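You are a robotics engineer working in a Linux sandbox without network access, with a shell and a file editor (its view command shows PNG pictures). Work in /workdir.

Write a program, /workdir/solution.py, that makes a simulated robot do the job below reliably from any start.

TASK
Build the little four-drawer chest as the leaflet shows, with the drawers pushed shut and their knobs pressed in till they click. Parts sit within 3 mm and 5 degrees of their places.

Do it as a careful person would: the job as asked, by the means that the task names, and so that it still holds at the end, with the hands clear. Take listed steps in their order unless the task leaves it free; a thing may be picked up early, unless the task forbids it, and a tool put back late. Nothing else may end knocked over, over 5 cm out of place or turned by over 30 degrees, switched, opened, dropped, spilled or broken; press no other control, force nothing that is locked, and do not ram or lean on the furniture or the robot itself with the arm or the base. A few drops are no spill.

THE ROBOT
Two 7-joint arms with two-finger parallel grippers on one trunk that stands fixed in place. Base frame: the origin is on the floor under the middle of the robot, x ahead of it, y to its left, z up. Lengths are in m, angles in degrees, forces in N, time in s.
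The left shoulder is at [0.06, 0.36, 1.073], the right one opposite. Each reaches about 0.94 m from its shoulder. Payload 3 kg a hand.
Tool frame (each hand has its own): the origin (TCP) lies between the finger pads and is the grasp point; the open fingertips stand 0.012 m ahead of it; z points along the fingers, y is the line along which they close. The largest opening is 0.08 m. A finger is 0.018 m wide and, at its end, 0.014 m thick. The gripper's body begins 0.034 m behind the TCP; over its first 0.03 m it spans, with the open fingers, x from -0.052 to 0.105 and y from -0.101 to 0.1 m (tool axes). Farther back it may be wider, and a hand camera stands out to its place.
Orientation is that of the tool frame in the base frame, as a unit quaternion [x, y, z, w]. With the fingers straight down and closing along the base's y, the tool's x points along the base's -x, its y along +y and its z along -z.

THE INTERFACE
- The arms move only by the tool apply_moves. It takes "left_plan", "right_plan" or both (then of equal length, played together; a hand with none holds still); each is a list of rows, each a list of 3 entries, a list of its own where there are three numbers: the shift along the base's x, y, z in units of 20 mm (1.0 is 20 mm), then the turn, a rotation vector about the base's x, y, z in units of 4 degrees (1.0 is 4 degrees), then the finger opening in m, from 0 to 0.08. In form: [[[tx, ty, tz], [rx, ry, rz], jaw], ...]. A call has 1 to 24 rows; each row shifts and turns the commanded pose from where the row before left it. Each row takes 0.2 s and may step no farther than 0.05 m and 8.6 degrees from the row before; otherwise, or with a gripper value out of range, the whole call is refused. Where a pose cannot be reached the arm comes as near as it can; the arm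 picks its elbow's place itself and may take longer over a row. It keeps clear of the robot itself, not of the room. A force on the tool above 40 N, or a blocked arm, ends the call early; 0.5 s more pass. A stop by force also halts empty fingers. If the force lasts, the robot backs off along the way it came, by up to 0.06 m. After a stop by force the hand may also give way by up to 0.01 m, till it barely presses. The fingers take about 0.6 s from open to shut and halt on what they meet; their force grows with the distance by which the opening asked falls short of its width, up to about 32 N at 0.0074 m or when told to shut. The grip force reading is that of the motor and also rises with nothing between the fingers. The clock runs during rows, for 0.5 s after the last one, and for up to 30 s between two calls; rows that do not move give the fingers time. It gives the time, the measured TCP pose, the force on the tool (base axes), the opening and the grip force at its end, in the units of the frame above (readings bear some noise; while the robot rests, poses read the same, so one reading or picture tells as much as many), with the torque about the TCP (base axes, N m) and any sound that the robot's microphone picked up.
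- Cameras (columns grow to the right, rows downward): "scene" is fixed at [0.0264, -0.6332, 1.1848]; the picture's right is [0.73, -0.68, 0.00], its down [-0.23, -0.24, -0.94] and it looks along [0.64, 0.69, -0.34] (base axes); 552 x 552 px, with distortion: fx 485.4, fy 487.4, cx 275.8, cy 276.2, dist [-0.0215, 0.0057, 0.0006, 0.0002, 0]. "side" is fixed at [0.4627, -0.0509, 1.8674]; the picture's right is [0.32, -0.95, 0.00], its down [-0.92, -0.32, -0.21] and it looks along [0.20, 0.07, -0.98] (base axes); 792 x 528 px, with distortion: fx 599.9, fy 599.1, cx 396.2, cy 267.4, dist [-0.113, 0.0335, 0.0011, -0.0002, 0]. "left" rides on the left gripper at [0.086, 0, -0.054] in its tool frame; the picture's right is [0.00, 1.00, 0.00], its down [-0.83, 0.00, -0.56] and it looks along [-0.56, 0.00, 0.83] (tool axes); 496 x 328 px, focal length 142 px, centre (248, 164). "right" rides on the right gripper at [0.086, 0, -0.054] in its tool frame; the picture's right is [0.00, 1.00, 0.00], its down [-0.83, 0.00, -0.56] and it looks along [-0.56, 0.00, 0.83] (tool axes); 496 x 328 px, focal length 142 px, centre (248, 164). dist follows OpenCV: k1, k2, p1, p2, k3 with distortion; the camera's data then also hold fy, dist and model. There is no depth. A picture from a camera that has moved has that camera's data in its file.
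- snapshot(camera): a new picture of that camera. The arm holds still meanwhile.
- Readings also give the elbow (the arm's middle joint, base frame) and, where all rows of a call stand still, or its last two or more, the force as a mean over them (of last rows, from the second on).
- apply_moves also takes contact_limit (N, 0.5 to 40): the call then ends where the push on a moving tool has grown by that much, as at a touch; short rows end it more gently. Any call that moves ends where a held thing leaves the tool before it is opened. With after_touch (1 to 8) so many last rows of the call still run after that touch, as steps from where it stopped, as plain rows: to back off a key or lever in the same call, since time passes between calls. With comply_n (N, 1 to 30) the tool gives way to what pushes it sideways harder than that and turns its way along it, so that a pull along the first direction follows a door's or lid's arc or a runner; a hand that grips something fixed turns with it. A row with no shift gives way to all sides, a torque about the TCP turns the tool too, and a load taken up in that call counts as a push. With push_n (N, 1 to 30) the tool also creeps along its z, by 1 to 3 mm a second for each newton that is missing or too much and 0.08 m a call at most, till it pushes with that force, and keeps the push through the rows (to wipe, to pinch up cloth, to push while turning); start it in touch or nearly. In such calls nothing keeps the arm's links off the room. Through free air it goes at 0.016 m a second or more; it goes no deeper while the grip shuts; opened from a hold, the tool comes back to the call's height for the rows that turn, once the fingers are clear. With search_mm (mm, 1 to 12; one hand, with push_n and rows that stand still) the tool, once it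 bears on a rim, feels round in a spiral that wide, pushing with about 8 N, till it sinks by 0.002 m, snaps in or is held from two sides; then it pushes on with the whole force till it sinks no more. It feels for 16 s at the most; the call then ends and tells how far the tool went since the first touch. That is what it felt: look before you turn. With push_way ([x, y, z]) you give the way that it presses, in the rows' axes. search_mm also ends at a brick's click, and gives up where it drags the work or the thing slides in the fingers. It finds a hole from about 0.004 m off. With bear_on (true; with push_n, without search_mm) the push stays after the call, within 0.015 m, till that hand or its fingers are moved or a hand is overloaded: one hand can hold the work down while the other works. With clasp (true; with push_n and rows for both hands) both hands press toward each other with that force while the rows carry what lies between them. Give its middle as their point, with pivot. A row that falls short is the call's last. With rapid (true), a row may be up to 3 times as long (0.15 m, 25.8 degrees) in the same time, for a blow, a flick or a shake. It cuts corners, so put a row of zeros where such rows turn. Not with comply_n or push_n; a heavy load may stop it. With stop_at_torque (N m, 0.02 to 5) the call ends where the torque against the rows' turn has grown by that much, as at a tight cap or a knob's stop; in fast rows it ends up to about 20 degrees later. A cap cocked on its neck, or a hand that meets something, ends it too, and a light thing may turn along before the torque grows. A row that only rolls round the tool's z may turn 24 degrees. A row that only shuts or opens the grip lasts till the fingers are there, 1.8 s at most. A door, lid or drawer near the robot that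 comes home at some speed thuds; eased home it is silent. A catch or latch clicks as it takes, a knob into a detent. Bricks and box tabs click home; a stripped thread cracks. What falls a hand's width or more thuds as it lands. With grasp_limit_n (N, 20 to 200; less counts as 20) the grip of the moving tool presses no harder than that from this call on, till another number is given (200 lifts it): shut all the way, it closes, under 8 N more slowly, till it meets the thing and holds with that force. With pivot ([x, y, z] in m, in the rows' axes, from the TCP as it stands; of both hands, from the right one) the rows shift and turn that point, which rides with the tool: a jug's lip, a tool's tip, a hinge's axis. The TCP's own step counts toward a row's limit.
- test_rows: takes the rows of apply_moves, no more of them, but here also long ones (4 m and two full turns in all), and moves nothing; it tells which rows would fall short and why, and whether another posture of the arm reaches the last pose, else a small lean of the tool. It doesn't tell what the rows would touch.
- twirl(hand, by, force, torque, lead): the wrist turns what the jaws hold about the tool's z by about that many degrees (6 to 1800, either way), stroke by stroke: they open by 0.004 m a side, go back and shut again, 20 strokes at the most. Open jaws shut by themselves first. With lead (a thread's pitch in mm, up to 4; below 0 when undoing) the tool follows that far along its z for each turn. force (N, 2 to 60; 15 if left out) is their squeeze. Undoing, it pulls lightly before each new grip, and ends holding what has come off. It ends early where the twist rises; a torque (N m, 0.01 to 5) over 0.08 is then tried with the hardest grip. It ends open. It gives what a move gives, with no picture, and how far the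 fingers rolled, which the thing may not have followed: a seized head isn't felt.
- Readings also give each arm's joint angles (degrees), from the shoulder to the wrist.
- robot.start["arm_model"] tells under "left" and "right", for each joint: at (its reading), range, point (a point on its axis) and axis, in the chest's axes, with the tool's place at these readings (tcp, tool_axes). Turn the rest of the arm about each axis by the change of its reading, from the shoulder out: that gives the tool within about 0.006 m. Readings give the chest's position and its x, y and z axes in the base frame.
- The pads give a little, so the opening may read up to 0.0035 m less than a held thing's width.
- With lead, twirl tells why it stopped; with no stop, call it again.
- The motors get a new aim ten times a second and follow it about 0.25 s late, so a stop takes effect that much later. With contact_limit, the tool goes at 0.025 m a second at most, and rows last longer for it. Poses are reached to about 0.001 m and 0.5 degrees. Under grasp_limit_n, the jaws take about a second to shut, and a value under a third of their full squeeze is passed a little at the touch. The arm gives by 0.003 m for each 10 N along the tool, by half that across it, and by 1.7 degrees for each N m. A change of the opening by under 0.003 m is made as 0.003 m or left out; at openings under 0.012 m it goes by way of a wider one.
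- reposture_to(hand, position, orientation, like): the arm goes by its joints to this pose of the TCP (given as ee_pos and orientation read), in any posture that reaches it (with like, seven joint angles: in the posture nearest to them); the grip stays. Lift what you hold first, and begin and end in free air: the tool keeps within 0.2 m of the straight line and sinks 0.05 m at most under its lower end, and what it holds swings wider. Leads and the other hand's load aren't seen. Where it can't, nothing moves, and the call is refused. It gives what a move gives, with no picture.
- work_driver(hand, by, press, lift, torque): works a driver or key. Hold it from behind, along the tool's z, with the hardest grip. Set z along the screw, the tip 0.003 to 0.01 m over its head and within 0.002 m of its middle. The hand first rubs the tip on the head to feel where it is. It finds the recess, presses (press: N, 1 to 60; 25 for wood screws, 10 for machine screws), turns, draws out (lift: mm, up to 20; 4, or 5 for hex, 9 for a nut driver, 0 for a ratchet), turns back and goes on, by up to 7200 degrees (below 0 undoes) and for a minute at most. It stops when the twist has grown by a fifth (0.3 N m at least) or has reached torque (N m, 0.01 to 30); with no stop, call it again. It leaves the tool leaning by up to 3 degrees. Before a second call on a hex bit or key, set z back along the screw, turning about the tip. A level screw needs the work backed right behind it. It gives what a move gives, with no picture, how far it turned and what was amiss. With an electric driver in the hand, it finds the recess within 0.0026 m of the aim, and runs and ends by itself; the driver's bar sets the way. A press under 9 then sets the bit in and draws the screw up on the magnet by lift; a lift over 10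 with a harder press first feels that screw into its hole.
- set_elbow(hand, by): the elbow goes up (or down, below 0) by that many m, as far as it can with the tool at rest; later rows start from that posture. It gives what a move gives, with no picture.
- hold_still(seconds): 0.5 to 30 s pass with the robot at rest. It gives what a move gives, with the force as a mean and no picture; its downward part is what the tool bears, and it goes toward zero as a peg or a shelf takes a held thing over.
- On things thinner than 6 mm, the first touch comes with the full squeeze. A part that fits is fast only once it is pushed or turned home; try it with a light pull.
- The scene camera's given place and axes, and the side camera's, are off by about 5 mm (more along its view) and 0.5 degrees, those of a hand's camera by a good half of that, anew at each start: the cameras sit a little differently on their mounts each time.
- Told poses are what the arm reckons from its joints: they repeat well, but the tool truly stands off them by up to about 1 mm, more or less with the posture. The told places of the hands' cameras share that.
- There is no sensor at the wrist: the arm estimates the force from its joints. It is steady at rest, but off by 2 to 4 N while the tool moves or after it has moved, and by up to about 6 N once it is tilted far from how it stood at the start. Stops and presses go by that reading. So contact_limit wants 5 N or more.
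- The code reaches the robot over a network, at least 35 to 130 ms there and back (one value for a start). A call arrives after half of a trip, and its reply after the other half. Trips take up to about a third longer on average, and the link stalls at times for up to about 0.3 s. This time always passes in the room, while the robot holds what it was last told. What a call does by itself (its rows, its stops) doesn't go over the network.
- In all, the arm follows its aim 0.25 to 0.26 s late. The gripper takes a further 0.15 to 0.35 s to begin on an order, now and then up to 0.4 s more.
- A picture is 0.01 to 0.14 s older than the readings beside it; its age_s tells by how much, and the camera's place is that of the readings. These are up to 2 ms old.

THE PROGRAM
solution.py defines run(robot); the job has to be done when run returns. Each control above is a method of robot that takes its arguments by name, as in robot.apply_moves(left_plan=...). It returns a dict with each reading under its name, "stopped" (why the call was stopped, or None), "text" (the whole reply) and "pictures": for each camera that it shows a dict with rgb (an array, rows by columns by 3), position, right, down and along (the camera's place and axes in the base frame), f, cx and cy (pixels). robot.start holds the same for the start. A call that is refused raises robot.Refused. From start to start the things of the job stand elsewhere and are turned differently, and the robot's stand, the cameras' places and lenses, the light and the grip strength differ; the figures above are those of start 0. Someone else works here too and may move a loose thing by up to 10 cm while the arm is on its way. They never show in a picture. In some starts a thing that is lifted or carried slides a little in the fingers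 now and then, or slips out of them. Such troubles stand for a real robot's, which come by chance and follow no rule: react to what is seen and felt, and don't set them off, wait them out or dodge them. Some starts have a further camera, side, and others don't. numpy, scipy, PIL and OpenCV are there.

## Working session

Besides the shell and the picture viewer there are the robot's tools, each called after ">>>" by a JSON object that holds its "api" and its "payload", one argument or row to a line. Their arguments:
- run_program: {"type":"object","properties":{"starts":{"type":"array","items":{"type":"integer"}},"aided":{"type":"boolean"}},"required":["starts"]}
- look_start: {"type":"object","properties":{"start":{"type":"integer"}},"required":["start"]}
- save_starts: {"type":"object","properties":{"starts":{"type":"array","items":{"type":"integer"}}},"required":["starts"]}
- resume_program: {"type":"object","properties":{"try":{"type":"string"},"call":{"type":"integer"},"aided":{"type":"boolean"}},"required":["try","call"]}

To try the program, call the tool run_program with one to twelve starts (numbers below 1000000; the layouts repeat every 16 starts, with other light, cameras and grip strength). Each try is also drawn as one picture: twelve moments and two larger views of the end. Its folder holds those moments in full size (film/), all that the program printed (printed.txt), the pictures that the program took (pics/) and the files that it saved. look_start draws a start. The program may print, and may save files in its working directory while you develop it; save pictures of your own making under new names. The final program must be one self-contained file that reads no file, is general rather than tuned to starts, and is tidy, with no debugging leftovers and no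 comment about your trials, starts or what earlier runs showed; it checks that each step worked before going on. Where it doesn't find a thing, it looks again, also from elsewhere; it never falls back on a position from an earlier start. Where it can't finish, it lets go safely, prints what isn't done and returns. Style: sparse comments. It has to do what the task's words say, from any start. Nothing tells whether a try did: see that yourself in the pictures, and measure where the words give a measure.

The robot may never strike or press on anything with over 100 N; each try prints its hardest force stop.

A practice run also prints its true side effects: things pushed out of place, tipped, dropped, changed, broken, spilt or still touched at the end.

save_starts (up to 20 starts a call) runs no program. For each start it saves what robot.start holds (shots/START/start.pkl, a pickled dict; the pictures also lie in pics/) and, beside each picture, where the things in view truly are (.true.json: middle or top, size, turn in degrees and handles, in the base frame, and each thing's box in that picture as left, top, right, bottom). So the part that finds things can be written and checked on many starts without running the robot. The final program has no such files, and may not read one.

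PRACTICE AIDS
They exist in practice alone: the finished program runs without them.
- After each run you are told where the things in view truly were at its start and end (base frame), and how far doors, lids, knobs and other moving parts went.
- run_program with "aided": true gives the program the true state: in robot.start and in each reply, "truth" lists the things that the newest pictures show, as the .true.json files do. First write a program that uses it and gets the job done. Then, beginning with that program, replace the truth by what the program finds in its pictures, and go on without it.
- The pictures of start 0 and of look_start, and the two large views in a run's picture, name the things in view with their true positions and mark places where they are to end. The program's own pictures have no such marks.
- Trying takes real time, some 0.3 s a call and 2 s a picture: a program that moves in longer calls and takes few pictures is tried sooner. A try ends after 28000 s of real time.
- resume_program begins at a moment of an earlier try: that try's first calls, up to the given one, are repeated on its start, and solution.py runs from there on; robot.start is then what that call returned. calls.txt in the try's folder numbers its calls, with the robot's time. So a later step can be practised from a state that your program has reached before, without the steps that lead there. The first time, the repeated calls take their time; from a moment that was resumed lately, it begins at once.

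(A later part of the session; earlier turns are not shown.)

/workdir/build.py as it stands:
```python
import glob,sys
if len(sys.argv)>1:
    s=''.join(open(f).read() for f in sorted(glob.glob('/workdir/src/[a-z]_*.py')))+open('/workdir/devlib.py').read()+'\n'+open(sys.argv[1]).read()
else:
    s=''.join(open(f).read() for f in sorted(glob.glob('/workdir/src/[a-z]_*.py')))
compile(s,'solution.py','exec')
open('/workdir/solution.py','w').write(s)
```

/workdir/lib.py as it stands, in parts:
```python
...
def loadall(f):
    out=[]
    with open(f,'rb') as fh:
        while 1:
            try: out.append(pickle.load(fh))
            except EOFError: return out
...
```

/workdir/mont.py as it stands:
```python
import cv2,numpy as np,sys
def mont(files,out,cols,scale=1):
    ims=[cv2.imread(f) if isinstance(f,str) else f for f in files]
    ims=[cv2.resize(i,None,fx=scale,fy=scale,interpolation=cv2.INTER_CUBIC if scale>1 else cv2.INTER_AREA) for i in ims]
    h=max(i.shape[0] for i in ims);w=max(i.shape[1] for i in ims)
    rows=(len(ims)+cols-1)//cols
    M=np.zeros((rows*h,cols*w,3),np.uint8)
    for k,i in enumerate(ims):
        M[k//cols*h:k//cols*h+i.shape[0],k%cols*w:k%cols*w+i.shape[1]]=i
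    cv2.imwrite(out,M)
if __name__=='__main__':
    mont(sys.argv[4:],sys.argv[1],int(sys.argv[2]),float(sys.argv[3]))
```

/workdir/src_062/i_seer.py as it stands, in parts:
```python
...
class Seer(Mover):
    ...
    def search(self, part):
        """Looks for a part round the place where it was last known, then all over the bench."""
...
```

```bash
cd /workdir; cat src/b_shapes.py; cat src/g_world.py
```

```text
# ---------------------------------------------------------------- shapes

class Shape:
    """Boxes (x0, x1, y0, y1, z0, z1), rods and hole rims (axis, centre, radius[, half length]), bare lines. In mm."""

    def __init__(self, boxes=(), rods=(), holes=(), wires=(), step=2.0):
        self.given_rods, self.given_holes = rods, holes
        self.boxes = np.array(boxes, float).reshape(-1, 3, 2) * MM
        self.rods = [(a, np.array(c) * MM, r * MM, h * MM) for a, c, r, h in rods]
        lines = self._box_edges(step * MM)
        for axis, centre, radius, half in self.rods:
            for sign in (-1, 1):
                end = np.eye(3)[axis] * sign
                lines.append(self._ring(axis, centre + end * half, radius, end, 1))
        for axis, centre, radius in holes:
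            centre, side = np.array(centre) * MM, np.eye(3)[axis]
            out = -side if self.holds(centre[None] + side * 2e-4)[0] else side
            lines.append(self._ring(axis, centre, radius * MM, out, 0))
        for a, b in np.array(wires) * MM:
            lines.append((np.linspace(a, b, 8), np.tile(unit(b - a), (8, 1)), np.zeros((8, 3))))
        self.points, self.tangents, self.outward = (np.vstack([l[i] for l in lines]) for i in range(3))
        self.line = np.concatenate([np.full(len(l[0]), i) for i, l in enumerate(lines)])
        self.low, self.high = self.points.min(0), self.points.max(0)
        halves = [(c, np.where(np.arange(3) == a, h, r)) for a, c, r, h in self.rods]
        self.solids = np.vstack([self.boxes] + [np.c_[c - h, c + h][None] for c, h in halves])
        self.middle, self.radius = (self.low + self.high) / 2, np.linalg.norm(self.high - self.low) / 2

    @staticmethod
    def _ring(axis, centre, radius, end, bulge):
        a = np.linspace(0, 2 * np.pi, 24, endpoint=False)[:, None]
        u, v = np.eye(3)[(axis + 1) % 3], np.eye(3)[(axis + 2) % 3]
        radial = np.cos(a) * u + np.sin(a) * v
        return centre + radius * radial, np.cos(a) * v - np.sin(a) * u, end + bulge * radial

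    def _box_edges(self, step):
        spans = {}
        for box, axis in itertools.product(self.boxes, range(3)):
            for a, b in itertools.product(box[(axis + 1) % 3], box[(axis + 2) % 3]):
                spans.setdefault((axis, round(a, 6), round(b, 6)), []).extend(box[axis])
        lines = []
        for (axis, a, b), ends in spans.items():
            t, u, v = np.eye(3)[[axis, (axis + 1) % 3, (axis + 2) % 3]]
            count = max(1, int(round((max(ends) - min(ends)) / step)))
            along = min(ends) + (np.arange(count) + 0.503) / count * (max(ends) - min(ends))
            points = along[:, None] * t + a * u + b * v
            corners = np.array([u + v, u - v, v - u, -u - v])
            filled = np.array([self.holds(points + 5e-5 * c) for c in corners]).T
            keep = filled.sum(1) % 2 == 1
            if keep.any():
                lines.append((points[keep], np.tile(t, (keep.sum(), 1)), -(filled @ corners)[keep]))
        return lines

    def holds(self, points):
        p = points[:, None]
        return ((p > self.boxes[..., 0]) & (p < self.boxes[..., 1])).all(2).any(1)

    def core(self):
        """Some points scattered through the shape's boxes."""
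        points = np.random.default_rng(0).uniform(self.low, self.high, (2000, 3))
        return points[self.holds(points)][:150]

    def alike(self, T):
        """The poses in which the shape takes up about the same room as at T."""
        size = self.high - self.low
        return [T @ frame(self.middle, R) @ frame(-self.middle) for R in Rotation.create_group("O").as_matrix()
                if np.abs(np.abs(R @ size) - size).max() < 0.015]

    def near(self, points, margin):
        p = points[((points > self.low - margin) & (points < self.high + margin)).all(1)][:, None]
        return ((p > self.solids[..., 0] - margin) & (p < self.solids[..., 1] + margin)).all(2).any()

    def distance(self, points):
        """From points to the shape's bounding box."""
        return np.linalg.norm(points - np.clip(points, self.low, self.high), axis=-1)

    def outline(self, eye):
        """Edge samples as seen from eye: the fixed ones and the rods' two sides."""
        parts = [(self.points, self.tangents, self.outward, self.line)]
        for i, (axis, centre, radius, half) in enumerate(self.rods):
            t = np.eye(3)[axis]
            across = (eye - centre) * (1 - t)
            lean = min(radius / np.linalg.norm(across), 1.0)
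            along = np.linspace(-half, half, max(3, int(2 * half / MM)))[1:-1, None] * t
            for sign in (-1, 1):
                out = lean * unit(across) + sign * np.sqrt(1 - lean ** 2) * np.cross(t, unit(across))
                parts.append((centre + radius * out + along, np.tile(t, (len(along), 1)),
                              np.tile(out, (len(along), 1)), np.full(len(along), 900 + 2 * i + (sign > 0))))
        return [np.concatenate(column) for column in zip(*parts)]

    def hides(self, eye, points):
        hidden = boxes_hide(self.boxes, eye, points)
        for axis, centre, radius, half in self.rods:
            side = np.arange(3) != axis
            o, d = eye - centre, points - eye + 1e-12
            a, b = (d[:, side] ** 2).sum(1), d[:, side] @ o[side]
            root = np.sqrt(np.maximum(b * b - a * (o[side] @ o[side] - radius ** 2), 0))
            caps = (np.array([[-half], [half]]) - o[axis]) / d[:, axis]
            near, far = np.maximum((-b - root) / a, caps.min(0)), np.minimum((root - b) / a, caps.max(0))
            hidden |= (near < far) & (near < 1) & (far > 0)
        return hidden


def boxes_hide(boxes, eye, points):
    t = (boxes[None] - eye[:, None]) / (points - eye + 1e-12)[:, None, :, None]
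    near, far = np.minimum(t[..., 0], t[..., 1]).max(2), np.maximum(t[..., 0], t[..., 1]).min(2)
    return ((near < far) & (near < 1) & (far > 0)).any(1)


def touch(a, A, b, B, margin=0.0):
    """Whether shape a at pose A comes within margin of shape b at pose B."""
    X = inv(A) @ B
    if a.distance(move(X, b.middle)) > b.radius + 2 * abs(margin):
        return False
    return a.near(move(X, b.points), margin) or b.near(move(inv(X), a.points), margin)


def mirrored(boxes):
    return [(-b[1], -b[0]) + tuple(b[2:]) for b in boxes]


def joined(members, step=2.0):
    """One shape of several, each given with a pose that is square to the axes."""
    boxes, rods, holes = [], [], []
    for shape, T in members:
        boxes += [np.sort(move(T, box.T), 0).T.ravel().round(6) / MM for box in shape.boxes]
        for kept, given in ((rods, shape.given_rods), (holes, shape.given_holes)):
            kept += [(np.abs(T[:3, axis]).argmax(), move(T, np.array(centre) * MM) / MM, *sizes)
                     for axis, centre, *sizes in given]
    return Shape(boxes, rods, holes, step=step)



# ---------------------------------------------------------------- the bench and what is on it

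FACING = turn("z", -90)
GOOD = 0.45
DOWEL_SEATS = [mm(x, 0, 104) for x in (-PITCH, PITCH)]
DRAWER_SEATS = [mm(x, -3.5, z) for z in (22, 73) for x in (-PITCH / 2, PITCH / 2)]
KNOB_SEAT = mm(0, -52, 22)


class Part(Thing):
    """A part of the chest; seat is its pose on the plinth, home its pose on the rack or board that holds it."""

    def __init__(self, name, shape, seat=None, holder=None, home=None):
        super().__init__(name, shape)
        self.seat, self.holder, self.home = seat, holder, home
        self.fitted, self.origin, self.gripped, self.colours = False, None, None, None


class World:
    def __init__(self):
        self.bench, self.leaflet = Thing("bench", BENCH), Thing("leaflet", BENCH)
        self.rack, self.board = rack, board = Thing("rack", RACK), Thing("board", BOARD)
        self.chest = Part("plinth", PLINTH, np.eye(4))
        self.panels = [Part("left side panel", LEFT_SIDE, mm(-PITCH, 3, 14), rack, mm(-99, -82, 9)),
                       Part("right side panel", RIGHT_SIDE, mm(PITCH, 3, 14), rack, mm(31, -82, 9)),
                       Part("middle panel", MIDDLE, mm(0, -3.5, 14), rack, mm(-34, -85, 9)),
                       Part("back panel", BACK, mm(0, 47.3, 22), rack, mm(106, -70, 9) @ turn("z", 90))]
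        self.dowels = [Part("dowel", DOWEL) for _ in DOWEL_SEATS]
        self.top = Part("top", TOP, mm(0, 0, 118))
        self.drawers = [Part("drawer", DRAWER, None, board, mm(x, 47, 9)) for x in COLUMNS]
        self.knobs = [Part("knob", KNOB, None, board, mm(x - 0.6, -79, 18)) for x in COLUMNS]
        self.parts = [self.chest, *self.panels, *self.dowels, self.top, *self.drawers, *self.knobs]
        self.walls = joined([(PLINTH, np.eye(4))] + [(part.shape, part.seat) for part in self.panels])
        self.carcass = joined([(self.walls, np.eye(4)), (TOP, self.top.seat)])

    @property
    def level(self):
        return self.bench.pose[2, 3]

    @property
    def scene(self):
        """Everything with a known pose that can hide something."""
        return [t for t in [self.rack, self.board] + self.parts if t.pose is not None]

    @property
    def fitted(self):
        return [part for part in self.parts if part.fitted]

    def obstacles(self, *but):
        things = self.scene + [self.bench, self.leaflet]
        return [t for t in things if t.pose is not None and not t.hand and t not in but]

    def ground(self, points):
        """The height of the flat surface under the points."""
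        over = [(np.abs(move(inv(t.pose), points)) < t.shape.high)[..., :2].all(-1) for t in (self.rack, self.board)]
        return self.level + 9 * MM * np.any(over, 0)

    def stood(self, pose, shape):
        """The pose raised or lowered till the shape rests on the surface under its middle."""
        return raised(pose, self.ground(move(pose, shape.middle)) - move(pose, shape.points)[:, 2].min())

    def vacant(self, part, pose, margin=-2.5 * MM):
        core = move(pose, 0.75 * part.shape.points + 0.25 * part.shape.middle)
        return not any(touch(part.shape, pose, t.shape, t.pose, margin)
                       or t in self.parts and t.shape.distance(move(inv(t.pose), core)).min() == 0
                       for t in self.obstacles(part, self.leaflet, *self.fitted * (part is self.chest)))

    def gap_middle(self, x):
        """The bench's y halfway between rack and board at its x, and the side that the rack is on."""
        back, sides = inv(self.bench.pose), []
        for plate in (self.rack, self.board):
            points = move(back @ plate.pose, plate.shape.points)
            points = points[np.abs(points[:, 0] - x) < 0.08]
            sides.append(points[np.abs(points[:, 1]).argmin(), 1])
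        return np.mean(sides), np.sign(sides[0] - sides[1])

    def free_places(self, part, rests, plinths=()):
        """Places on level ground where the part, turned like one of the rests, stands well apart. The nearest first."""
        points = np.vstack([move(t.pose, t.shape.points) for t in self.obstacles(part, self.bench, self.leaflet)])
        points = np.vstack([points[points[:, 2] > self.level + 0.012]] + [move(T, PLINTH.points) for T in plinths])
        tree, shape, places = cKDTree(points[:, :2]), part.shape, []
        spots = np.mgrid[0.035:0.2 + 0.1 * (not plinths):0.012, -0.4:0.4:0.012, 0:1].reshape(3, -1).T
        spots = move(self.bench.pose, spots[np.abs(spots[:, 1] - self.gap_middle(0.14)[0]) > 0.145 * bool(plinths)])
        spots = spots[tree.query(spots[:, :2])[0] > 0.034]
        for p, rest in itertools.product(spots[np.argsort(np.linalg.norm(spots - part.pose[:3, 3], axis=1))], rests):
            T = self.stood(frame(p, rest[:3, :3]) @ frame(-shape.middle), shape)
            plan = move(T, shape.points[::9])
            margin = np.vstack([plan + (a, b, 0) for a in (-0.008, 0.008) for b in (-0.008, 0.008)])
            if (all(np.any(np.greater(apart(T, other), (shape.radius / 2 + 0.017, 1))) for other in places)
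                    and tree.query(plan[:, :2])[0].min() > 0.028 and np.ptp(self.ground(margin)) == 0
                    and move(inv(self.bench.pose), plan)[:, 0].min() > 0 and self.vacant(part, raised(T, 0.002), 0)
                    and not any(touch(PLINTH, P, shape, T) for P in plinths)):
                places.append(T)
                yield T
                if len(places) == 8 * len(rests):
                    return

    def attach(self, part, seat):
        """Notes the part as fitted. Those of the carcass become one shape with the plinth."""
        part.seat, part.fitted, part.hand = seat, True, None
        if part.holder is not self.board:
            part.pose = None
            built = [(p.shape, p.seat) for p in self.fitted if p.holder is not self.board]
            self.chest.shape = joined([(PLINTH, np.eye(4))] + built)
        self.follow_chest()

    def follow_chest(self):
        for part in self.drawers + self.knobs:
            if part.fitted:
                part.pose = self.chest.pose @ part.seat

    def chart(self, views, scene=(), cell=2 * MM):
        return Chart(views, self.bench.pose, (-0.04, 0.42, -0.56, 0.56), cell, scene)

    def best_views(self, views, thing):
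        points, others = move(thing.pose, thing.shape.points[::7]), [t for t in self.scene if t is not thing]
        return sorted(views, key=lambda v: -v.sees(points, others).sum() / apart(v.camera, thing.pose)[0] ** 2)[:4]

    def choose(self, views, thing, poses, spread=ON_BENCH, enough=GOOD):
        """Gives the thing the best matching of the poses, or none."""
        outcomes = [(0.0, None)]
        for thing.pose in poses:
            fit(self.best_views(views, thing), {thing: spread}, self.scene)
            outcomes.append((thing.match * thing.count / (thing.count + 15), thing.pose))
        thing.match, thing.pose = max(outcomes, key=lambda o: o[0])
        if thing.match < enough:
            thing.pose = None
        return thing.pose is not None

    def find_fixtures(self, views):
        """Finds rack and board, each as one shape with the parts that it holds."""
        chart, found = self.chart(views), []
        for plate in (self.rack, self.board):
            stored = [(part.shape, part.home) for part in self.parts if part.holder is plate]
            loaded = Thing(plate.name, joined([(plate.shape, np.eye(4))] + stored, 3))
            places = chart.scan(loaded.shape, np.eye(4), np.arange(-115, -64, 1.5), np.arange(-16, 9, 4) * MM, 2)
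            self.choose(views, loaded, [T for _, T in places], sigmas(20, 20, 5, 0, 0, 10), 0.3)
            found.append(loaded)
        if all(loaded.pose is not None for loaded in found):
            self.rack.pose, self.board.pose = (loaded.pose for loaded in found)
            self.set_level((self.rack.pose[2, 3] + self.board.pose[2, 3]) / 2)
            return True

    def set_level(self, z):
        self.bench.pose = at_height(self.bench.pose, z)
        for thing in self.scene:
            thing.pose = self.stood(thing.pose, thing.shape) if thing in self.parts else at_height(thing.pose, z)

    def find_leaflet(self, views):
        """The leaflet as steps that lean back from its white foot."""
        chart = Chart(views, self.bench.pose, (0.28, 0.46, -0.56, 0.56), 4 * MM, self.scene)
        light = chart.blend(0, lambda picture: picture.min(2, keepdims=True), 0.1)[..., 0]
        white = ndimage.binary_opening(light > 0.75 * np.percentile(light, 96), iterations=2)
        cells = chart.corner + np.argwhere(white & (white.sum(1, keepdims=True) > 25)) * chart.cell
        if len(cells):
            front, y = cells[:, 0].min(), np.median(cells[:, 1])
            boxes = [(front + 0.3 * z, 0.6, y - 0.33, y + 0.33, z, z + 0.03) for z in np.arange(0, 0.3, 0.03)]
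            self.leaflet.shape, self.leaflet.pose = Shape(np.array(boxes) / MM, step=12), self.bench.pose

    def find_by_edges(self, views, part):
        places = self.chart(views).scan(part.shape, np.eye(4), np.arange(0, 360, 3), (0, 0.009), 12)
        poses = [T for _, T in sorted(places, key=lambda place: -place[0])
                 if abs(self.ground(T[:3, 3]) - T[2, 3]) < 2 * MM and self.vacant(part, T, -5 * MM)]
        poses = [T @ turn("z", a) for T in poses[:3] for a in (0, 180)]
        poses += [T for T in [part.origin] if T is not None and self.vacant(part, T)]
        poses = [T for T in poses if part.pose is None or T[:3, 0] @ part.pose[:3, 0] > 0]
        if self.choose(views, part, poses) and part.shape is PLINTH and self.slot_contrast(views) < 0:
            self.choose(views, part, [part.pose @ turn("z", 180)])
        return part.pose is not None

    def find_fallen(self, views, part, last):
        """A dropped part may lie in any way: it is sought by its colour, then fitted by its edges."""
        others, shape = self.obstacles(part, self.leaflet), part.shape
        chart = self.chart([tinted(view, part.colours, others, self.level + 0.024) for view in views], others, 4 * MM)
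        free = (T for T in tumbles(chart, shape, last)
                if all(t.shape.holds(move(inv(t.pose) @ T, shape.core)).mean() < 0.2 for t in others))
        poses, outcomes = list(itertools.islice(free, 6)), [(0.0, 0.0, None)]
        for size, kept in ((6, 3), (8, 2), (4, 1), (2, 1)):
            fits = []
            for part.pose in [X for T in poses for X in shape.alike(T) if apart(last, X)[1] < 135]:
                spread = hinged(sigmas(*[size] * 6), frame(-part.pose[:3, :3] @ shape.middle))
                match = locate(self.best_views(views, part), part, spread, self.scene, 2)
                fits.append((match * part.count ** 0.2 * (1 - apart(last, part.pose)[1] / 800), match, part.pose))
            outcomes += fits
            poses = [T for *_, T in sorted(fits, key=lambda o: -o[0])[:kept]]
        _, part.match, part.pose = max(outcomes, key=lambda o: o[0])
        return part.match > 0.55

    def slot_contrast(self, views):
        """The plinth's slots are darker than its face, so this is below 0 if it is taken the wrong way round."""
        spots = np.array([(x + dx, y + dy, 22) for x, y in ((0, -46.7), (-PITCH, 53.2), (PITCH, 53.2))
                          for dx in (-3, 0, 3) for dy in (-1, 0, 1)]) * MM
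        slots, faces = (move(self.chest.pose, spots * (a, a, 1)) for a in (1, -1))
        total = count = 0
        for view in views:
            dark, light = (np.log(view.sample(view.project(p)[None]).mean(2)[0].clip(0) + 5) for p in (slots, faces))
            weight = view.sees(slots + MM * UP, self.scene) * view.sees(faces + MM * UP, self.scene)
            weight = weight / apart(view.camera, self.chest.pose)[0] ** 4
            total, count = total + weight @ (light - dark), count + weight.sum()
        return total / (count + 1e-6)

    def find_dowel(self, views, dowel):
        """Dowels are too thin for a scan of edges: it takes pale spots with a bright top, and fits the edges there."""
        others = [part for part in self.obstacles(dowel) if part in self.parts]
        chart, outcomes = self.chart(views, others), [(0.075, None)]
        for lift in (0, 0.009):
            body = np.minimum(*(chart.blend(lift + z, paleness) for z in (0.018, 0.028)))
            score = cv2.GaussianBlur(np.sqrt(body * chart.blend(lift + 0.03, glint)), (0, 0), 1)
            score -= np.maximum(*(cv2.morphologyEx(score, cv2.MORPH_OPEN, np.ones(n)) for n in ((1, 13), (13, 1))))
            score -= 2 * ndimage.median_filter(score, 15)
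            for cell in peaks(score, 7, 20):
                dowel.pose = frame(chart.points(cell, lift)[0])
                room = min(part.shape.distance(move(inv(part.pose) @ dowel.pose, DOWEL.middle / 2)) for part in others)
                grounds = self.ground(move(dowel.pose, DOWEL.points[::6]))
                if score[tuple(cell)] > 0.09 and room > 5 * MM and np.abs(grounds - dowel.pose[2, 3]).min() < 2 * MM:
                    locate(self.best_views(views, dowel), dowel, sigmas(6, 6, 0, 0, 0, 0), self.scene)
                    worth = score[tuple(cell)] * dowel.match * dowel.count / (dowel.count + 15)
                    if self.vacant(dowel, raised(dowel.pose, 4 * MM), -1.5 * MM):
                        outcomes.append((worth, dowel.pose))
        dowel.match, dowel.pose = max(outcomes, key=lambda o: o[0])
        return dowel.pose is not None

    def find_knob(self, views, knob):
        """Knobs shine too much for a scan of edges: it matches their plan with what has the colour of brass."""
        chart = self.chart(views, [part for part in self.obstacles(knob) if part in self.parts])
        outcomes, yaws = [(0.1, None)], np.arange(0, 360, 7.5)
        grid = np.mgrid[-22:22.1:0.5, -22:22.1:0.5, 0:1].reshape(3, -1).T * MM
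        for lift in (0, 0.009):
            brass, scores = chart.blend(lift + 0.009, brassiness)[..., 0], []
            for yaw in yaws:
                spots = move(turn("z", -yaw), grid)[:, None]
                plan = ((spots > KNOB.solids[..., 0]) & (spots < KNOB.solids[..., 1])).all(2).any(1).reshape(89, 89)
                plan = cv2.GaussianBlur(plan.astype(np.float32), (0, 0), 2)[::4, ::4]
                rim = cv2.dilate(plan, np.ones((7, 7))) - plan
                scores.append(cv2.filter2D(brass, -1, plan / plan.sum() - rim / rim.sum()))
            best = np.max(scores, 0)
            for i, j in peaks(best, 9, 12):
                yaw = yaws[np.argmax([score[i, j] for score in scores])]
                pose = chart.place((i, j), lift + 0.009, yaw)
                if abs(self.ground(pose[:3, 3]) - self.level - lift) < 2 * MM and self.vacant(knob, pose):
                    outcomes.append((best[i, j], pose))
        knob.match, knob.pose = max(outcomes, key=lambda o: o[0])
        return knob.pose is not None

    def find(self, views, part):
        last = part.pose
        {DOWEL: self.find_dowel, KNOB: self.find_knob}.get(part.shape, self.find_by_edges)(views, part)
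        standing = part.match, part.pose
        if part.origin is not None and part.colours is not None and part.match < 0.75:
            if not self.find_fallen(views, part, last) or part.match < standing[0] + 0.08:
                part.match, part.pose = standing
        return part.pose is not None

    def take_stock(self, views, eyes):
        """Finds the parts, then refines them together with the cameras. Returns those not found."""
        stored = [part for part in self.parts if part.holder]
        for part in stored:
            part.pose = part.holder.pose @ part.home
        for part in (self.chest, self.top):
            self.find_by_edges(views, part)
        for lift in (2, 2, 0):
            free = {thing: sigmas(2, 2, lift, 0, 0, 1) for thing in self.scene}
            fit(views, free | {eye: sigmas(1, 1, 1, 0.3, 0.3, 0.3) for eye in eyes}, reaches=(2, 1.2))
            sunk = [p.pose[2, 3] - self.stood(p.pose, p.shape)[2, 3] for p in self.scene if p in self.parts]
            self.set_level((self.rack.pose[2, 3] + self.board.pose[2, 3]) / 2 + np.median(sunk))
        for part in self.panels + self.drawers + [self.top] * (self.top.pose is not None):
            part.colours = palette(views, part, self.obstacles(part))
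        for dowel in self.dowels:
            self.find_dowel(views, dowel)
        self.find_leaflet(views)
        return [part for part in self.parts if part.pose is None]
```

```bash
cd /workdir; cat x0.py; cat tv.py; ls runs | tail -30
```

```text
import time, traceback
def note(x):
    with open('trace.txt','a') as f: f.write('# %s\n'%x)
_attempt=Job.attempt
def _att(self,step,*a):
    note('# '+step.__name__)
    _attempt(self,step,*a)
    print('%s%.0f'%(step.__name__[4:7],self.arms[0].state['time_s']),end=' ')
Job.attempt=_att
_T=Trouble.__init__
def _t(self,m,*a):
    _T(self,m,*a); note('TROUBLE '+m); job=_JOB[0]; W=job.world
    e=dict(msg=m,state={k:v for k,v in job.arms[0].state.items() if k!='pictures'},bench=W.bench.pose,leaflet=(W.leaflet.shape.boxes,W.leaflet.pose),rack=W.rack.pose,board=W.board.pose,
           parts=[(p.pose,p.hand,p.fitted,p.seat) for p in W.parts],station=job.station,steadying=job.steadying and job.steadying.hand,eyes=[a.eye.pose for a in job.arms],jaws=[a.jaw for a in job.arms],nviews=_N[0])
    with open('troubles.pkl','ab') as f: pickle.dump(e,f)
_JOB=[None]; _J=Job.__init__
def _j(self,r): _J(self,r); _JOB[0]=self
Job.__init__=_j
Trouble.__init__=_t
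def _event(job,kind,view,thing,before):
    W=job.world
    e=dict(kind=kind,n=view.n,i=W.parts.index(thing),before=before,after=thing.pose,match=thing.match,eye=view.eye.pose,rack=W.rack.pose,board=W.board.pose,
           parts=[(p.pose,p.hand,p.fitted,p.seat) for p in W.parts],truth=view.truth,t=job.arms[0].state['time_s'])
    with open('events.pkl','ab') as f: pickle.dump(e,f)
def _err(view,thing):
    if not view.truth: return ''
    c=move(view.placed(thing),(PLINTH if thing.name=='plinth' else thing.shape).middle)
    d=min((np.array(t['centre'])-c for t in view.truth if 'centre' in t and (thing.name.split()[0] in t['name'])),key=np.linalg.norm,default=np.ones(3))
    return ' TRUE%s'%np.round(d*1e3,1)
_sight=Seer.sight
def _s(self,view,thing,*a,**k):
    b=thing.pose
    try: d=_sight(self,view,thing,*a,**k)
    finally:
        note('sight v%d %s m%.2f %s%s'%(view.n,thing.name,thing.match,show(thing.pose),_err(view,thing))); _event(self,'sight',view,thing,b)
    return d
Seer.sight=_s
_sd=Seer.sight_dowel
def _s3(self,arm,dowel,here):
    b=dowel.pose
    try: _sd(self,arm,dowel,here)
    finally:
        view=_V[0]; note('sight v%d dowel m%.2f %s%s'%(view.n,dowel.match,show(dowel.pose),_err(view,dowel))); _event(self,'sight',view,dowel,b)
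Seer.sight_dowel=_s3; _V=[None]
_sh=Seer.sight_held
def _s2(self,view,part):
    b=part.pose; _sh(self,view,part); arm=self.arms[HANDS.index(part.hand)]
    note('held v%d %s m%.2f off %s%s'%(view.n,part.name,part.match,show(arm.grip_used.pose@part.pose),_err(view,part))); _event(self,'held',view,part,b)
Seer.sight_held=_s2
_V2=View.__init__; _N=[0]; _TRUTH=[None]
def _num(self,*a,**k):
    _V2(self,*a,**k); self.n=_N[0]; _N[0]+=1; self.truth=_TRUTH[0]; _V[0]=self
View.__init__=_num
_cf=Arm.can_follow
def _c(self,*poses):
    chain=(self.aim,)+poses; rows=[self.row(between(A,B)) for A,B in zip(chain,poses)]
    try: text=self.robot.test_rows(**{self.hand+'_plan':rows})['text']
    except self.robot.Refused as e: note('refused %s'%e); return False
    if 'fall short' in text: note('test %s n%d %s'%(self.hand[0],len(rows),text[:110].replace('\n',' ')))
    return 'fall short' not in text
Arm.can_follow=_c
_ro=Mover.route
def _r(self,arm,B,*a):
    w=_ro(self,arm,B,*a)
    if w is None: note('noroute %s %s'%(arm.hand[0],show(B)))
    return w
Mover.route=_r
_run=run
def run(robot):
    class Spy:
        def __getattr__(s,k): return getattr(robot,k)
        def snapshot(s,**k):
            r=robot.snapshot(**k); _TRUTH[0]=r.get('truth'); return r
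    try: _run(Spy())
    except Exception: print(traceback.format_exc()[-900:])
"""compact trace: tv.py run t0 t1 [all]"""
import sys,re,glob
d=sorted(glob.glob('runs/%s*'%sys.argv[1]))[0]; t0,t1=float(sys.argv[2]),float(sys.argv[3]); t=0; full=len(sys.argv)>4
L=open(d+'/trace.txt').read().split('\n'); 
def sq(l):
    l=re.sub(r'\s+',' ',l).replace('[ ','[').replace(' ]',']').replace("'",'').replace('apply ','').replace('contact_limit','cl')
    l=re.sub(r', push_way: \[.*?\]','',l); l=re.sub(r'stopped in row (\d+) \(\w+ hand\): the force on the tool changed.*',r'TOUCH\1',l)
    l=re.sub(r'(\d)\.([ \]])',r'\1\2',l).replace('w0.0','w').replace('r[0 0 ','r[').replace('r[-0 0 ','r[').replace(' side panel','').replace(' panel','')
    l=re.sub(r'the \w+ tool went since the first touch: ','went',l).replace('push_n','p').replace('search_mm','S').replace('r[0 -0 ','r[').replace('r[-0 -0 ','r[').replace(' TRUE',' T').replace('# sight','#S').replace('# held','#H')
    return l[:150]
for i,l in enumerate(L):
    if not l: continue
    l,_,q=l.partition(' @')
    if sys.argv[-1]=='q': l=re.sub(r' F\[.*','',l)+' '+q.replace(', ',' ')
    l=re.sub(r'(\| )?hardest press of base[^|]*(\| )?','',l)
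    if l[0]!='#': t=float(l.split()[0])
    if t0<=t<=t1:
        nxt=L[i+1] if i+1<len(L) else ''
        plain=l[0]!='#' and '{' not in l and re.search(r'w0\.\d+ *$',l)
        if full or not plain or '{' in nxt: print(sq(l))
056_start67
057_start68
058_start67
059_start68
060_start67
060_start68
060_start69
060_start70
060_start73
060_start74
061_start68
061_start75
061_start76
061_start77
061_start78
061_start79
062_start80
062_start81
062_start82
062_start83
062_start84
062_start85
062_start86
062_start87
062_start88
062_start89
063_start83
063_start84
063_start85
063_start87
```

```bash
cd /workdir; python3 tv.py 063_start87 575 700 all | cut -c1-230 | head -90
```

```text
575.2 r n5 [761.8 -340.2 813.6] r[179.8 -47.1 -0] F[0.4 1.3 0.5] w588 
#S v84 drawer m0.89 [831.3 -340.5 748.3] r[-90.2] T[-0.3 1.5 0.9]
577.5 r n8 {cl: 6} [787.5 -340.3 790.5] r[179.8 -47.1 -0] F[0.6 0.7 -0.6] w588 
579.3 r n1 [787.5 -340.7 790.5] r[179.8 -47.2 0.1] F[0.2 1.2 1.4] w537 
580.2 r n2 [787.4 -340.6 790.5] r[179.8 -47.2 0.1] F[0 1.3 1.5] w537 
583.6 r n14 [755.2 -340.6 831.9] r[179.8 -47.2 0.1] F[0.2 1.2 -0.6] w537 
588.9 r n23 [555.6 36.8 861.1] r[-179.5 -46.9 0.8] F[0.9 0.3 -1.7] w537 
#H v85 drawer m0.85 off [-0 0.7 -0.6] r[0.2 -0 0.1] T[0.5 0.7 1.3]
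#S v85 plinth m0.78 [731.4 73.6 739.9] r[-88.9] T[-0.4 1.4 0.1]
590.4 r n1 [556.2 36.2 860.3] r[-179.5 -46.9 0.8] F[0.7 0.3 -0.7] w537 
592.2 r n6 [578.4 36.2 855.4] r[-179.5 -46.9 0.8] F[-0.5 -0.1 -1.6] w537 
#H v86 drawer m0.91 off [-0 0.6 -0.7] r[0.2 -0 0.1] T[0.5 1.4 1.1]
#S v86 plinth m0.79 [731.2 73.3 739.9] r[-89.1] T[-0.2 1.7 0.1]
593.9 r n2 {cl: 6} [588 36.4 854.8] r[-179.5 -46.9 0.8] F[0.9 1 -0.7] w537 
595.6 r n6 {cl: 6} [613.4 37.4 855.4] r[-179.6 -46.8 1.1] F[-1.4 2.7 -2.9] w537 
597.6 r n7 {cl: 10} [643.8 38.2 855.3] r[-179.5 -46.8 0.9] F[-0.8 1.9 -0.2] w537 
599.0 r n1 [644.4 37.5 855] r[-179.5 -46.9 0.9] F[1 1.3 -0.3] w588 
599.8 r n1 [644.4 37.5 855] r[-179.5 -46.9 0.9] F[1 1.3 -0.3] w588 
601.1 r n4 [609.4 37.5 855.9] r[-179.4 -46.9 0.9] F[-0.6 1 -1.4] w588 
# # shut
602.7 r n1 [609.6 36.9 854.9] r[179.9 -46.9 1.3] F[-0.2 1.4 -0.9] w000 
604.0 r n3 [611.9 37.9 838.7] r[180 -46.9 0.6] F[-0.2 0.9 -0.3] w000 
607.2 r n12 {cl: 7} [668 38.4 838.9] r[180 -46.9 0.6] F[0 1.6 -1] w000 TOUCH12
608.7 r n4 [618.6 37.5 838.2] r[180 -46.9 0.6] F[0.5 0.6 -1] w000 
#S v87 plinth m0.88 [731 73.5 740.1] r[-88.9] T[0 1.5 -0.1]
# # fit_knob
612.0 r n9 [646.9 -119.6 812.8] r[179.6 -47 0.3] F[-0.5 0.5 -0.1] w299 
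#S v88 knob m0.87 [706.1 -120.9 757.4] r[-90] T[-0.1 0.9 0.6]
613.6 r n5 [673.8 -120.7 788.5] r[179.6 -47 0.3] F[0.3 0.8 -1.1] w299 
#S v89 knob m0.85 [705.5 -121.2 757.4] r[-90] T[0.5 1.2 0.6]
615.6 r n6 {cl: 6} [694.9 -121.9 768.4] r[179.6 -47 0.3] F[-1.1 0.7 -0.8] w299 
616.8 r n1 [694.5 -121.8 769.2] r[179.6 -47.1 0.3] F[0 1.2 -0.7] w167 
617.7 r n2 [694.5 -121.8 769.2] r[179.6 -47.1 0.3] F[0 1.2 -0.8] w167 
621.1 r n14 [662.6 -121.9 810.9] r[179.6 -47 0.3] F[0.5 1.2 -1.5] w167 
624.4 r n13 [618.9 104.9 795.7] r[179.9 -47.1 1.3] F[-0.6 1.4 -1.7] w167 
#H v90 knob m0.84 off [0 0.9 -0.8] r[0] T[-1 0.7 0.7]
#S v90 plinth m0.72 [731.6 73.2 739.6] r[-88.6] T[-0.6 0.8 0.4]
625.8 r n1 [624.3 103.9 795.5] r[-179.9 -47.1 1.2] F[0 2 -1.6] w167 
#H v91 knob m0.71 off [0 0.4 -0.8] r[-0] T[0.2 1.2 0.6]
#S v91 plinth m0.69 [731.9 72.9 739.5] r[-89] T[-0.9 1.1 0.5]
627.1 r n1 [627.1 104.7 795.6] r[-179.9 -47.1 1.2] F[0.5 0.4 -1.4] w167 
#H v92 knob m0.73 off [0.1 0.5 -0.8] r[-0] T[-0.3 1.3 0.2]
#S v92 plinth m0.66 [731.7 72.9 739.5] r[-88.9] T[-0.7 1.1 0.5]
629.5 r n6 {cl: 6} [654.4 105 795.5] r[-179.9 -47.1 1.2] F[-1 1.1 -1.5] w167 
630.9 r n3 {cl: 6} [664.1 105.6 795.2] r[-179.9 -47.1 1.2] F[0.2 1 -1.1] w167 heard: snap | TOUCH3
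632.0 r n1 [663.6 105.6 795.7] r[-179.9 -47 0.7] F[0.5 0.7 -0.6] w306 
632.8 r n1 [663.6 105.6 795.6] r[-179.9 -47 0.7] F[0.4 0.7 -0.6] w306 
634.3 r n5 [619 104.6 795.6] r[-179.9 -47.2 0.7] F[1.3 0.8 -1.3] w306 
# # fit_knob
637.4 r n11 [646.1 -194.2 813.3] r[-179.8 -47 -0.5] F[0.3 1.5 -0.1] w306 
#S v93 knob m0.82 [704.9 -195.6 757.4] r[-90] T[1.1 0.6 0.6]
639.1 r n5 [672.4 -195.9 788.4] r[-179.7 -47 -0.4] F[0.1 0.8 -1.6] w306 
#S v94 knob m0.86 [705.2 -196.7 757.4] r[-90.1] T[0.8 1.7 0.6]
641.0 r n6 {cl: 6} [694.2 -197 768.6] r[-179.8 -47 -0.5] F[0 1 -0.7] w306 
642.1 r n1 [694 -196.9 769] r[-179.8 -47 -0.5] F[-0.1 1 1.6] w167 
643.1 r n2 [694 -196.9 769] r[-179.8 -47 -0.5] F[0.2 1.3 2] w167 
646.4 r n14 [662.1 -196.9 810.9] r[-179.8 -47 -0.5] F[0.2 -0.1 -2.2] w167 
649.7 r n13 [620.3 37.3 795.5] r[179.6 -46.9 1.6] F[0.1 1.1 -0.7] w167 
#H v95 knob m0.69 off [0.1 1 -0.6] r[-0] T[0.1 1 1.5]
#S v95 plinth m0.72 [731.1 73.4 739.8] r[-88.9] T[-0.1 0.6 0.2]
651.1 r n1 [626.6 38.5 795.5] r[179.6 -46.8 1.4] F[-0.2 0.9 0.3] w167 
#H v96 knob m0.63 off [0.1 1 -0.6] r[-0] T[0.8 0.7 2.3]
#S v96 plinth m0.74 [730.8 73.5 740.1] r[-88.7] T[0.2 0.5 -0.1]
653.6 r n6 {cl: 6} [654.8 37.9 795.3] r[-179.8 -47 1.1] F[0 0.8 -1] w167 
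654.7 r n3 {cl: 6} [658 37.9 795.6] r[-179.7 -47 1] F[0.2 0.2 -0.4] w167 TOUCH3
655.8 r n3 {p: 9} [659 38.9 794.8] r[-179.9 -46.7 1.2] F[-9.3 -1 0.2] w167 
656.5 r n1 [653.3 38.1 795.7] r[-179.9 -46.8 1.2] F[-0.8 0.7 -1.6] w167 
657.3 r n1 {cl: 6} [655.9 37.8 796.7] r[-179.9 -46.8 1.2] F[-0.2 1.4 -1.8] w167 
658.4 r n3 {cl: 6} [658.5 38.7 797.1] r[-179.9 -46.8 1.2] F[-0.1 0.1 -2] w167 TOUCH3
659.6 r n3 {p: 9} [658.8 39.1 797] r[-179.8 -46.4 1] F[-10.1 -1.7 -0.8] w167 
660.3 r n1 [653.6 38.3 796.7] r[179.9 -47 1.3] F[-0.4 0.1 -0.7] w167 
661.1 r n1 {cl: 6} [655.9 38.3 793.8] r[179.9 -47 1.3] F[-0.3 0.6 -0.6] w167 
662.3 r n3 {cl: 6} [659 38.8 794] r[179.9 -47 1.3] F[0.9 1 -1.4] w167 TOUCH3
663.4 r n3 {p: 9} [659.7 38.9 793] r[179.9 -46.6 1.4] F[-8.3 -0.4 -1.5] w167 
664.2 r n1 [654.5 38.4 794.3] r[180 -46.8 0.9] F[1.3 1.4 -0.6] w167 
664.9 r n1 {cl: 6} [656.9 37.4 796.3] r[179.9 -46.8 1] F[0.2 1.8 -0.7] w167 
666.1 r n3 {cl: 6} [659.5 37.2 795.8] r[179.9 -46.8 1] F[0.8 1.6 -1.5] w167 TOUCH3
667.3 r n3 {p: 9} [660.7 37.9 794.7] r[179.9 -46.5 1] F[-8.8 -0.3 -0.7] w167 
668.0 r n1 [654.7 36.9 796] r[179.9 -46.8 1] F[0.7 0.4 -0.9] w167 
668.8 r n1 {cl: 6} [658 39.7 796.1] r[179.9 -46.8 1] F[0.4 0.3 -0.9] w167 
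670.0 r n3 {cl: 6} [660.2 40.3 794.5] r[179.9 -46.8 1] F[0.8 0.7 -0.6] w167 TOUCH3
671.1 r n3 {p: 9} [661.4 40.5 794.2] r[179.9 -46.4 1] F[-9.2 -1.1 -1.8] w167 
671.9 r n1 [655.4 39.7 795.3] r[179.8 -47 1.1] F[0.9 0.4 -0.8] w167 
672.6 r n1 {cl: 6} [658.4 38.7 799.4] r[179.8 -47 1.1] F[0.3 2.1 -1.6] w167 
673.7 r n2 {cl: 6} [661.6 39 799.7] r[179.8 -47 1.1] F[-0.1 0.4 -2.6] w167 TOUCH2
675.4 r n6 {p: 12} [665.8 39.9 796.6] r[179.7 -46.6 1.2] F[-11.1 -2.4 -4.3] w167 
677.2 r n6 {p: 17} [669.7 40.6 796.7] r[179.7 -46.7 1.5] F[-14.2 -0.4 -3.3] w167 
678.9 r n6 {p: 23} [673.4 40.9 796.5] r[179.8 -46.4 1.6] F[-21.7 -3.3 -2.5] w167 
681.1 r n8 [624.4 37.1 798.8] r[179.4 -47 1.4] F[1 1.2 -0.7] w167 
#H v97 knob m0.25 off [0.1 1 -3.8] r[-0] T[-6.5 1.4 10.1]
```

```bash
cd /workdir; cat lib.py | head -80; python3 - <<'E'
import pickle
from lib import *
ev=loadall('runs/063_start87/events.pkl') if False else None
E
ls runs/063_start87 | head -20; cat rlib.py | head -60; cat mk.sh
```

```text
import glob,pickle,json
exec(''.join(open(f).read() for f in sorted(glob.glob('/workdir/src/[a-z]_*.py'))))
from mont import mont
def overlay(v,things,scale=3,crop=None,scene=(),dots=True):
    im=np.clip(255*(v.rgb[:,:,::-1]/255.)**0.75,0,255).astype(np.uint8)
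    im=cv2.resize(im,None,fx=scale,fy=scale,interpolation=cv2.INTER_CUBIC)
    allp=[]
    for t in things:
        if t.pose is None: continue
        P,px,n,l,_=v.edges(t,list(things)+list(scene),crowd=0)
        allp.append(px)
        if dots:
            for p in px: cv2.circle(im,tuple(np.round(((p+0.5)*scale-0.5)*16).astype(int)),12,(255,255,0),-1,cv2.LINE_AA,4)
    if crop=='auto':
        a=np.vstack(allp); crop=(max(0,a[:,0].min()-8),a[:,0].max()+8,max(0,a[:,1].min()-8),a[:,1].max()+8) if len(a) else None
    if crop: im=im[int(crop[2]*scale):int(crop[3]*scale),int(crop[0]*scale):int(crop[1]*scale)]
    return np.ascontiguousarray(im[::-1,::-1])
def truth_things(truth):
    out=[]
    for t in [t for t in truth if 'foot_top_z' in t]:
        x,y,z=t['centre']; T=flat(x,y,t['foot_top_z'][0],t['yaw']); n=t['name']
        m={'chest plinth':(PLINTH,mm(0,0,0)),'left side panel':(LEFT_SIDE,mm(-3,0,0)),'right side panel':(RIGHT_SIDE,mm(3,0,0)),'middle panel':(MIDDLE,mm(0,0,0)),'back panel':(BACK,mm(0,0,0)),'dowel':(DOWEL,mm(0,0,0)),'chest top':(TOP,mm(0,0,0)),'small drawer':(DRAWER,mm(0,0,0)),'drawer knob':(KNOB,mm(0,0,10))}
        if n in m: out.append(Thing(n,m[n][0],T@m[n][1]))
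    return out
def show(T): 
    return '%s r%s'%(np.round(T[:3,3]*1000,2),np.round(Rotation.from_matrix(T[:3,:3]).as_euler('xyz',degrees=True),2))
def loadlog(f):
    log=pickle.load(open(f,'rb')); eyes={h:Eye(h) for h in HANDS}
    views=[View(p,eyes[h],r[h+'_gripper_width']) for h,r,p,t in log]
    return log,eyes,views
np.set_printoptions(suppress=True,linewidth=160)
def loadfit(run):
    log,eyes,views=loadlog(run+'/log.pkl')
    th=truth_things(max([l[3] for l in log],key=len))
    E,Ps=pickle.load(open(run+'/fit.pkl','rb'))
    for h in eyes: eyes[h].pose=E[h]
    for t,P in zip(th,Ps): t.pose=P
    return views,th
def fuse(pairs,ax,val,ur,vr,res=0.1,grid=5,dmax=0.2,scene=(),gamma=0.7):
    """pairs (view,thing); plane axis ax = val (mm) in the part's frame"""
    us=np.arange(ur[0],ur[1],res);vs=np.arange(vr[1],vr[0],-res)
    a,b=[i for i in range(3) if i!=ax]
    P=np.zeros((len(vs),len(us),3));P[...,a]=us[None];P[...,b]=vs[:,None];P[...,ax]=val
    S=np.zeros((len(vs),len(us),3));W=np.zeros((len(vs),len(us),1))+1e-9
    for v,t in pairs:
        T=v.placed(t); X=move(T,P*MM); d=X.mean((0,1))-v.camera[:3,3]; D=np.linalg.norm(d)
        if D>dmax: continue
        c=abs(T[:3,ax]@d/D)
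        Xs=X[::5,::5]; m=v.sees(Xs.reshape(-1,3),scene).reshape(Xs.shape[:2])
        m=cv2.resize(m.astype(np.float32),X.shape[1::-1])[...,None]*(c/D**2)**3
        im=v.sample(v.project(X)); S+=im*m; W+=m
    im=np.clip(255*(np.clip(S/W,0,255)/255)**gamma,0,255).astype(np.uint8)[...,::-1].copy()
    for g in np.arange(np.ceil(ur[0]/grid),ur[1]/grid)*grid:
        x=int(round((g-ur[0])/res)); cv2.putText(im,str(int(g)),(x-8,12),0,0.35,(0,255,255))
        for h in np.arange(np.ceil(vr[0]/grid),vr[1]/grid)*grid: cv2.circle(im,(x,int(round((vr[1]-h)/res))),1,(255,255,0),-1)
    for h in np.arange(np.ceil(vr[0]/grid),vr[1]/grid)*grid: cv2.putText(im,str(int(h)),(0,int(round((vr[1]-h)/res))+4),0,0.35,(0,255,255))
    return im
def loadpic(f,eye,jaw=0.08):
    d=json.load(open(f[:-4]+'.json')); d['rgb']=cv2.imread(f)[:,:,::-1]
    return View(d,eye,jaw)
def loadviews(run):
    out=[];eyes={h:Eye(h) for h in HANDS}
    with open(run+'/views.pkl','rb') as f:
        while 1:
            try: h,d,jaw,o,E=pickle.load(f)
            except EOFError: break
            out.append(View(d,eyes[h],jaw,o)); out[-1].then=E
    return out,eyes
def loadall(f):
    out=[]
    with open(f,'rb') as fh:
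        while 1:
            try: out.append(pickle.load(fh))
            except EOFError: return out
def rundir(r): return sorted(glob.glob('/workdir/runs/%s*'%r))[0]
def setworld(W,e):
    W.rack.pose,W.board.pose=e['rack'],e['board']
    if 'bench' in e:
        W.bench.pose=e['bench']; W.leaflet.shape=Shape(e['leaflet'][0].reshape(-1,6)/MM,step=12); W.leaflet.pose=e['leaflet'][1]
    for p,(pose,hand,fitted,seat) in zip(W.parts,e['parts']):
calls.txt
events.pkl
film
film.png
pics
printed.txt
solution.py
trace.txt
troubles.pkl
views.pkl
class R:
    def __init__(s,robot,hand='left'):
        s.robot=robot; b=Thing('b',None,frame((0.5,0.04,0.74))); s.arms=make_arms(robot,b); s.a=s.arms[HANDS.index(hand)]; s.a.jaw=0; s.a.safe_rows=lambda st:len(st)
    def truth(s,name='dowel'):
        r=s.robot.snapshot(camera=s.a.hand); p=s.a.pose[:3,3]
        c=[t for t in r['truth'] if t['name']==name]
        return min(c,key=lambda t:np.linalg.norm(np.array(t['centre'])-p)) if c else None
    def st(s):
        t=s.truth(); return 'none' if t is None else '%s t%d'%(np.round(np.array(t['centre'])*1e3-s.a.pose[:3,3]*1e3).astype(int).tolist(),t['tilt'])
    def at(s,x,y,z,yaw=None,pace=0.01):
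        yaw=s.yaw if yaw is None else yaw; s.yaw=yaw
        s.a.go(tool_at((x*MM,y*MM,z*MM),yaw),pace=pace)
    def p(s): return np.round(s.a.pose[:3,3]*1e3,1)
    def regrip(s,x,y,top,old,new,yaw=None):
        a=s.a; s.at(x,y,top+old+6); a.feel(-UP*0.012,5); a.grip(0.02); a.rest(1)
        s.at(x,y,top+old); s.at(x,y,top+new,yaw); a.grip(0); a.rest(); s.at(x,y,top+new+8)
python3 -c "
import sys
s=open('$1').read().replace('exec_lib',open('rlib.py').read()); open('/tmp/exp.py','w').write(s)"
python3 build.py /tmp/exp.py
```

```bash
cd /workdir; cat > g11.py <<'E'
"""knob insertion stats"""
import glob,re,numpy as np,sys
def vec(s): return np.array([float(x) for x in s.split()])
rows=[]
for f in sorted(glob.glob('runs/0[4-9]*/trace.txt')):
    L=open(f).read().split('\n'); blocks=[];cur=None
    for l in L:
        if l.startswith('# # '):
            cur=[] if 'fit_knob' in l else None
            if cur is not None: blocks.append(cur)
        elif cur is not None: cur.append(l)
    for k,b in enumerate(blocks):
        i=next((i for i,l in enumerate(b) if l.startswith('# held')),None)
        if i is None: continue
        j=next((j for j in range(i,len(b)) if 'contact_limit' in b[j]),None)
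        if j is None: continue
        H=[l for l in b[i:j] if l.startswith('# held')][-1]; S=[l for l in b[i:j] if l.startswith('# sight')]
        if 'TRUE' not in H or not S or 'TRUE' not in S[-1]: continue
        h=vec(re.search(r'TRUE\[(.*?)\]',H).group(1)); s=vec(re.search(r'TRUE\[(.*?)\]',S[-1]).group(1))
        e=next((e for e in range(j,len(b)) if 'snap' in b[e]),None)
        n9=sum("'push_n': 9" in l for l in b[j:e]) if e is not None else -1
        rows.append((f[5:17],k,h,s,n9,float(re.search(r' m([\d.]+)',H).group(1))))
print(len(rows))
import collections
print(collections.Counter(r[4] for r in rows))
D=np.array([r[2]-r[3] for r in rows]); print('knob',np.mean([r[2] for r in rows],0).round(2),np.std([r[2] for r in rows],0).round(2),'chest',np.mean([r[3] for r in rows],0).round(2),np.std([r[3] for r in rows],0).round(2))
for k in range(4): print(k,np.mean([r[2]-r[3] for r in rows if r[1]==k],0).round(2),np.std([r[2]-r[3] for r in rows if r[1]==k],0).round(2))
for r in rows:
    if r[4] not in (0,1) or abs(r[2][2]-r[3][2])>1.6: print(r[0],r[1],r[2],r[3],(r[2]-r[3]).round(1),r[4],r[5])
E
python3 g11.py
```

```text
92
Counter({0: 75, 1: 9, 3: 4, -1: 2, 4: 1, 2: 1})
knob [0.41 0.03 0.67] [2.39 0.8  0.98] chest [-0.51 -0.13  0.57] [0.84 0.97 0.66]
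0 [ 1.2  -0.04 -0.  ] [2.96 0.67 0.84]
1 [0.81 0.3  0.27] [1.9  0.45 0.67]
2 [0.75 0.13 0.09] [1.75 0.43 0.66]
3 [0.72 0.32 0.04] [1.84 0.54 0.57]
044_start39/ 0 [-0.1  0.4 -5.6] [ 0.7  1.2 -1.9] [-0.8 -0.8 -3.7] -1 0.48
045_start48/ 1 [-1.1  0.9  1.9] [-1.4  0.9 -0. ] [0.3 0.  1.9] 0 0.68
045_start51/ 0 [-1.  -0.5  1.7] [-0.7 -0.3  1.4] [-0.3 -0.2  0.3] 3 0.59
045_start51/ 3 [-1.   0.2  1.1] [-1.3 -0.6  2.1] [ 0.3  0.8 -1. ] 4 0.55
046_start57/ 1 [1.3 0.  1. ] [ 0.7 -1.   0.4] [0.6 1.  0.6] 3 0.42
061_start77/ 1 [-0.9 -1.4  0.4] [-0.3 -2.   0.2] [-0.6  0.6  0.2] 2 0.42
061_start77/ 3 [-0.6 -1.2  0.5] [ 0.5 -2.   0.4] [-1.1  0.8  0.1] 3 0.52
063_start85/ 0 [-0.3 -0.8  0.5] [ 0.3 -1.5  0.4] [-0.6  0.7  0.1] 3 0.77
063_start87/ 1 [0.8 0.7 2.3] [ 0.2  0.5 -0.1] [0.6 0.2 2.4] -1 0.63
```

```bash
cd /workdir; cat >> g11.py <<'E'
print('----')
out=[]
for f in sorted(glob.glob('runs/0[4-9]*/trace.txt')):
    L=open(f).read().split('\n'); blocks=[];cur=None
    for l in L:
        if l.startswith('# # '):
            cur=[] if 'fit_knob' in l else None
            if cur is not None: blocks.append(cur)
        elif cur is not None: cur.append(l)
    for k,b in enumerate(blocks):
        i=next((i for i,l in enumerate(b) if l.startswith('# held')),None)
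        if i is None: continue
        j=next((j for j in range(i,len(b)) if 'contact_limit' in b[j]),None)
        if j is None: continue
        P=lambda l: vec(re.search(r'\[(.*?)\]',l).group(1))
        p0=P([l for l in b[:j] if l and l[0]!='#'][-1]); u=P(b[j])-p0; u[2]=0; u/=np.linalg.norm(u)
        seq=[]
        for l in b[j+1:]:
            if not l or l[0]=='#': break
            d=(P(l)-p0)@u
            if 'push_n' in l: seq.append('p%s:%.1f%s'%(re.search(r"push_n': (\d+)",l).group(1),d,'*'*('snap' in l)))
            elif 'stopped' in l: seq.append('t:%.1f%s'%(d,'*'*('snap' in l)))
            if 'snap' in l: break
        out.append((f[5:17],k,seq))
import collections
simple=[o for o in out if len(o[2])==1]
print(len(simple),np.percentile([float(o[2][0].split(':')[1].strip('*')) for o in simple],[0,10,50,90,100]))
for o in out:
    if len(o[2])>1: print(o[0][:11],o[1],' '.join(o[2]))
E
python3 g11.py | sed -n '/----/,$p'
```

```text
----Traceback (most recent call last):
  File "/workdir/g11.py", line 49, in <module>
    d=(P(l)-p0)@u
       ~^^^
  File "/workdir/g11.py", line 44, in <lambda>
    P=lambda l: vec(re.search(r'\[(.*?)\]',l).group(1))
                ~~~^^^^^^^^^^^^^^^^^^^^^^^^^^^^^^^^^^^^
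  File "/workdir/g11.py", line 3, in vec
    def vec(s): return np.array([float(x) for x in s.split()])
                                 ~~~~~^^^
ValueError: could not convert string to float: '0.9970188232379543,'
```

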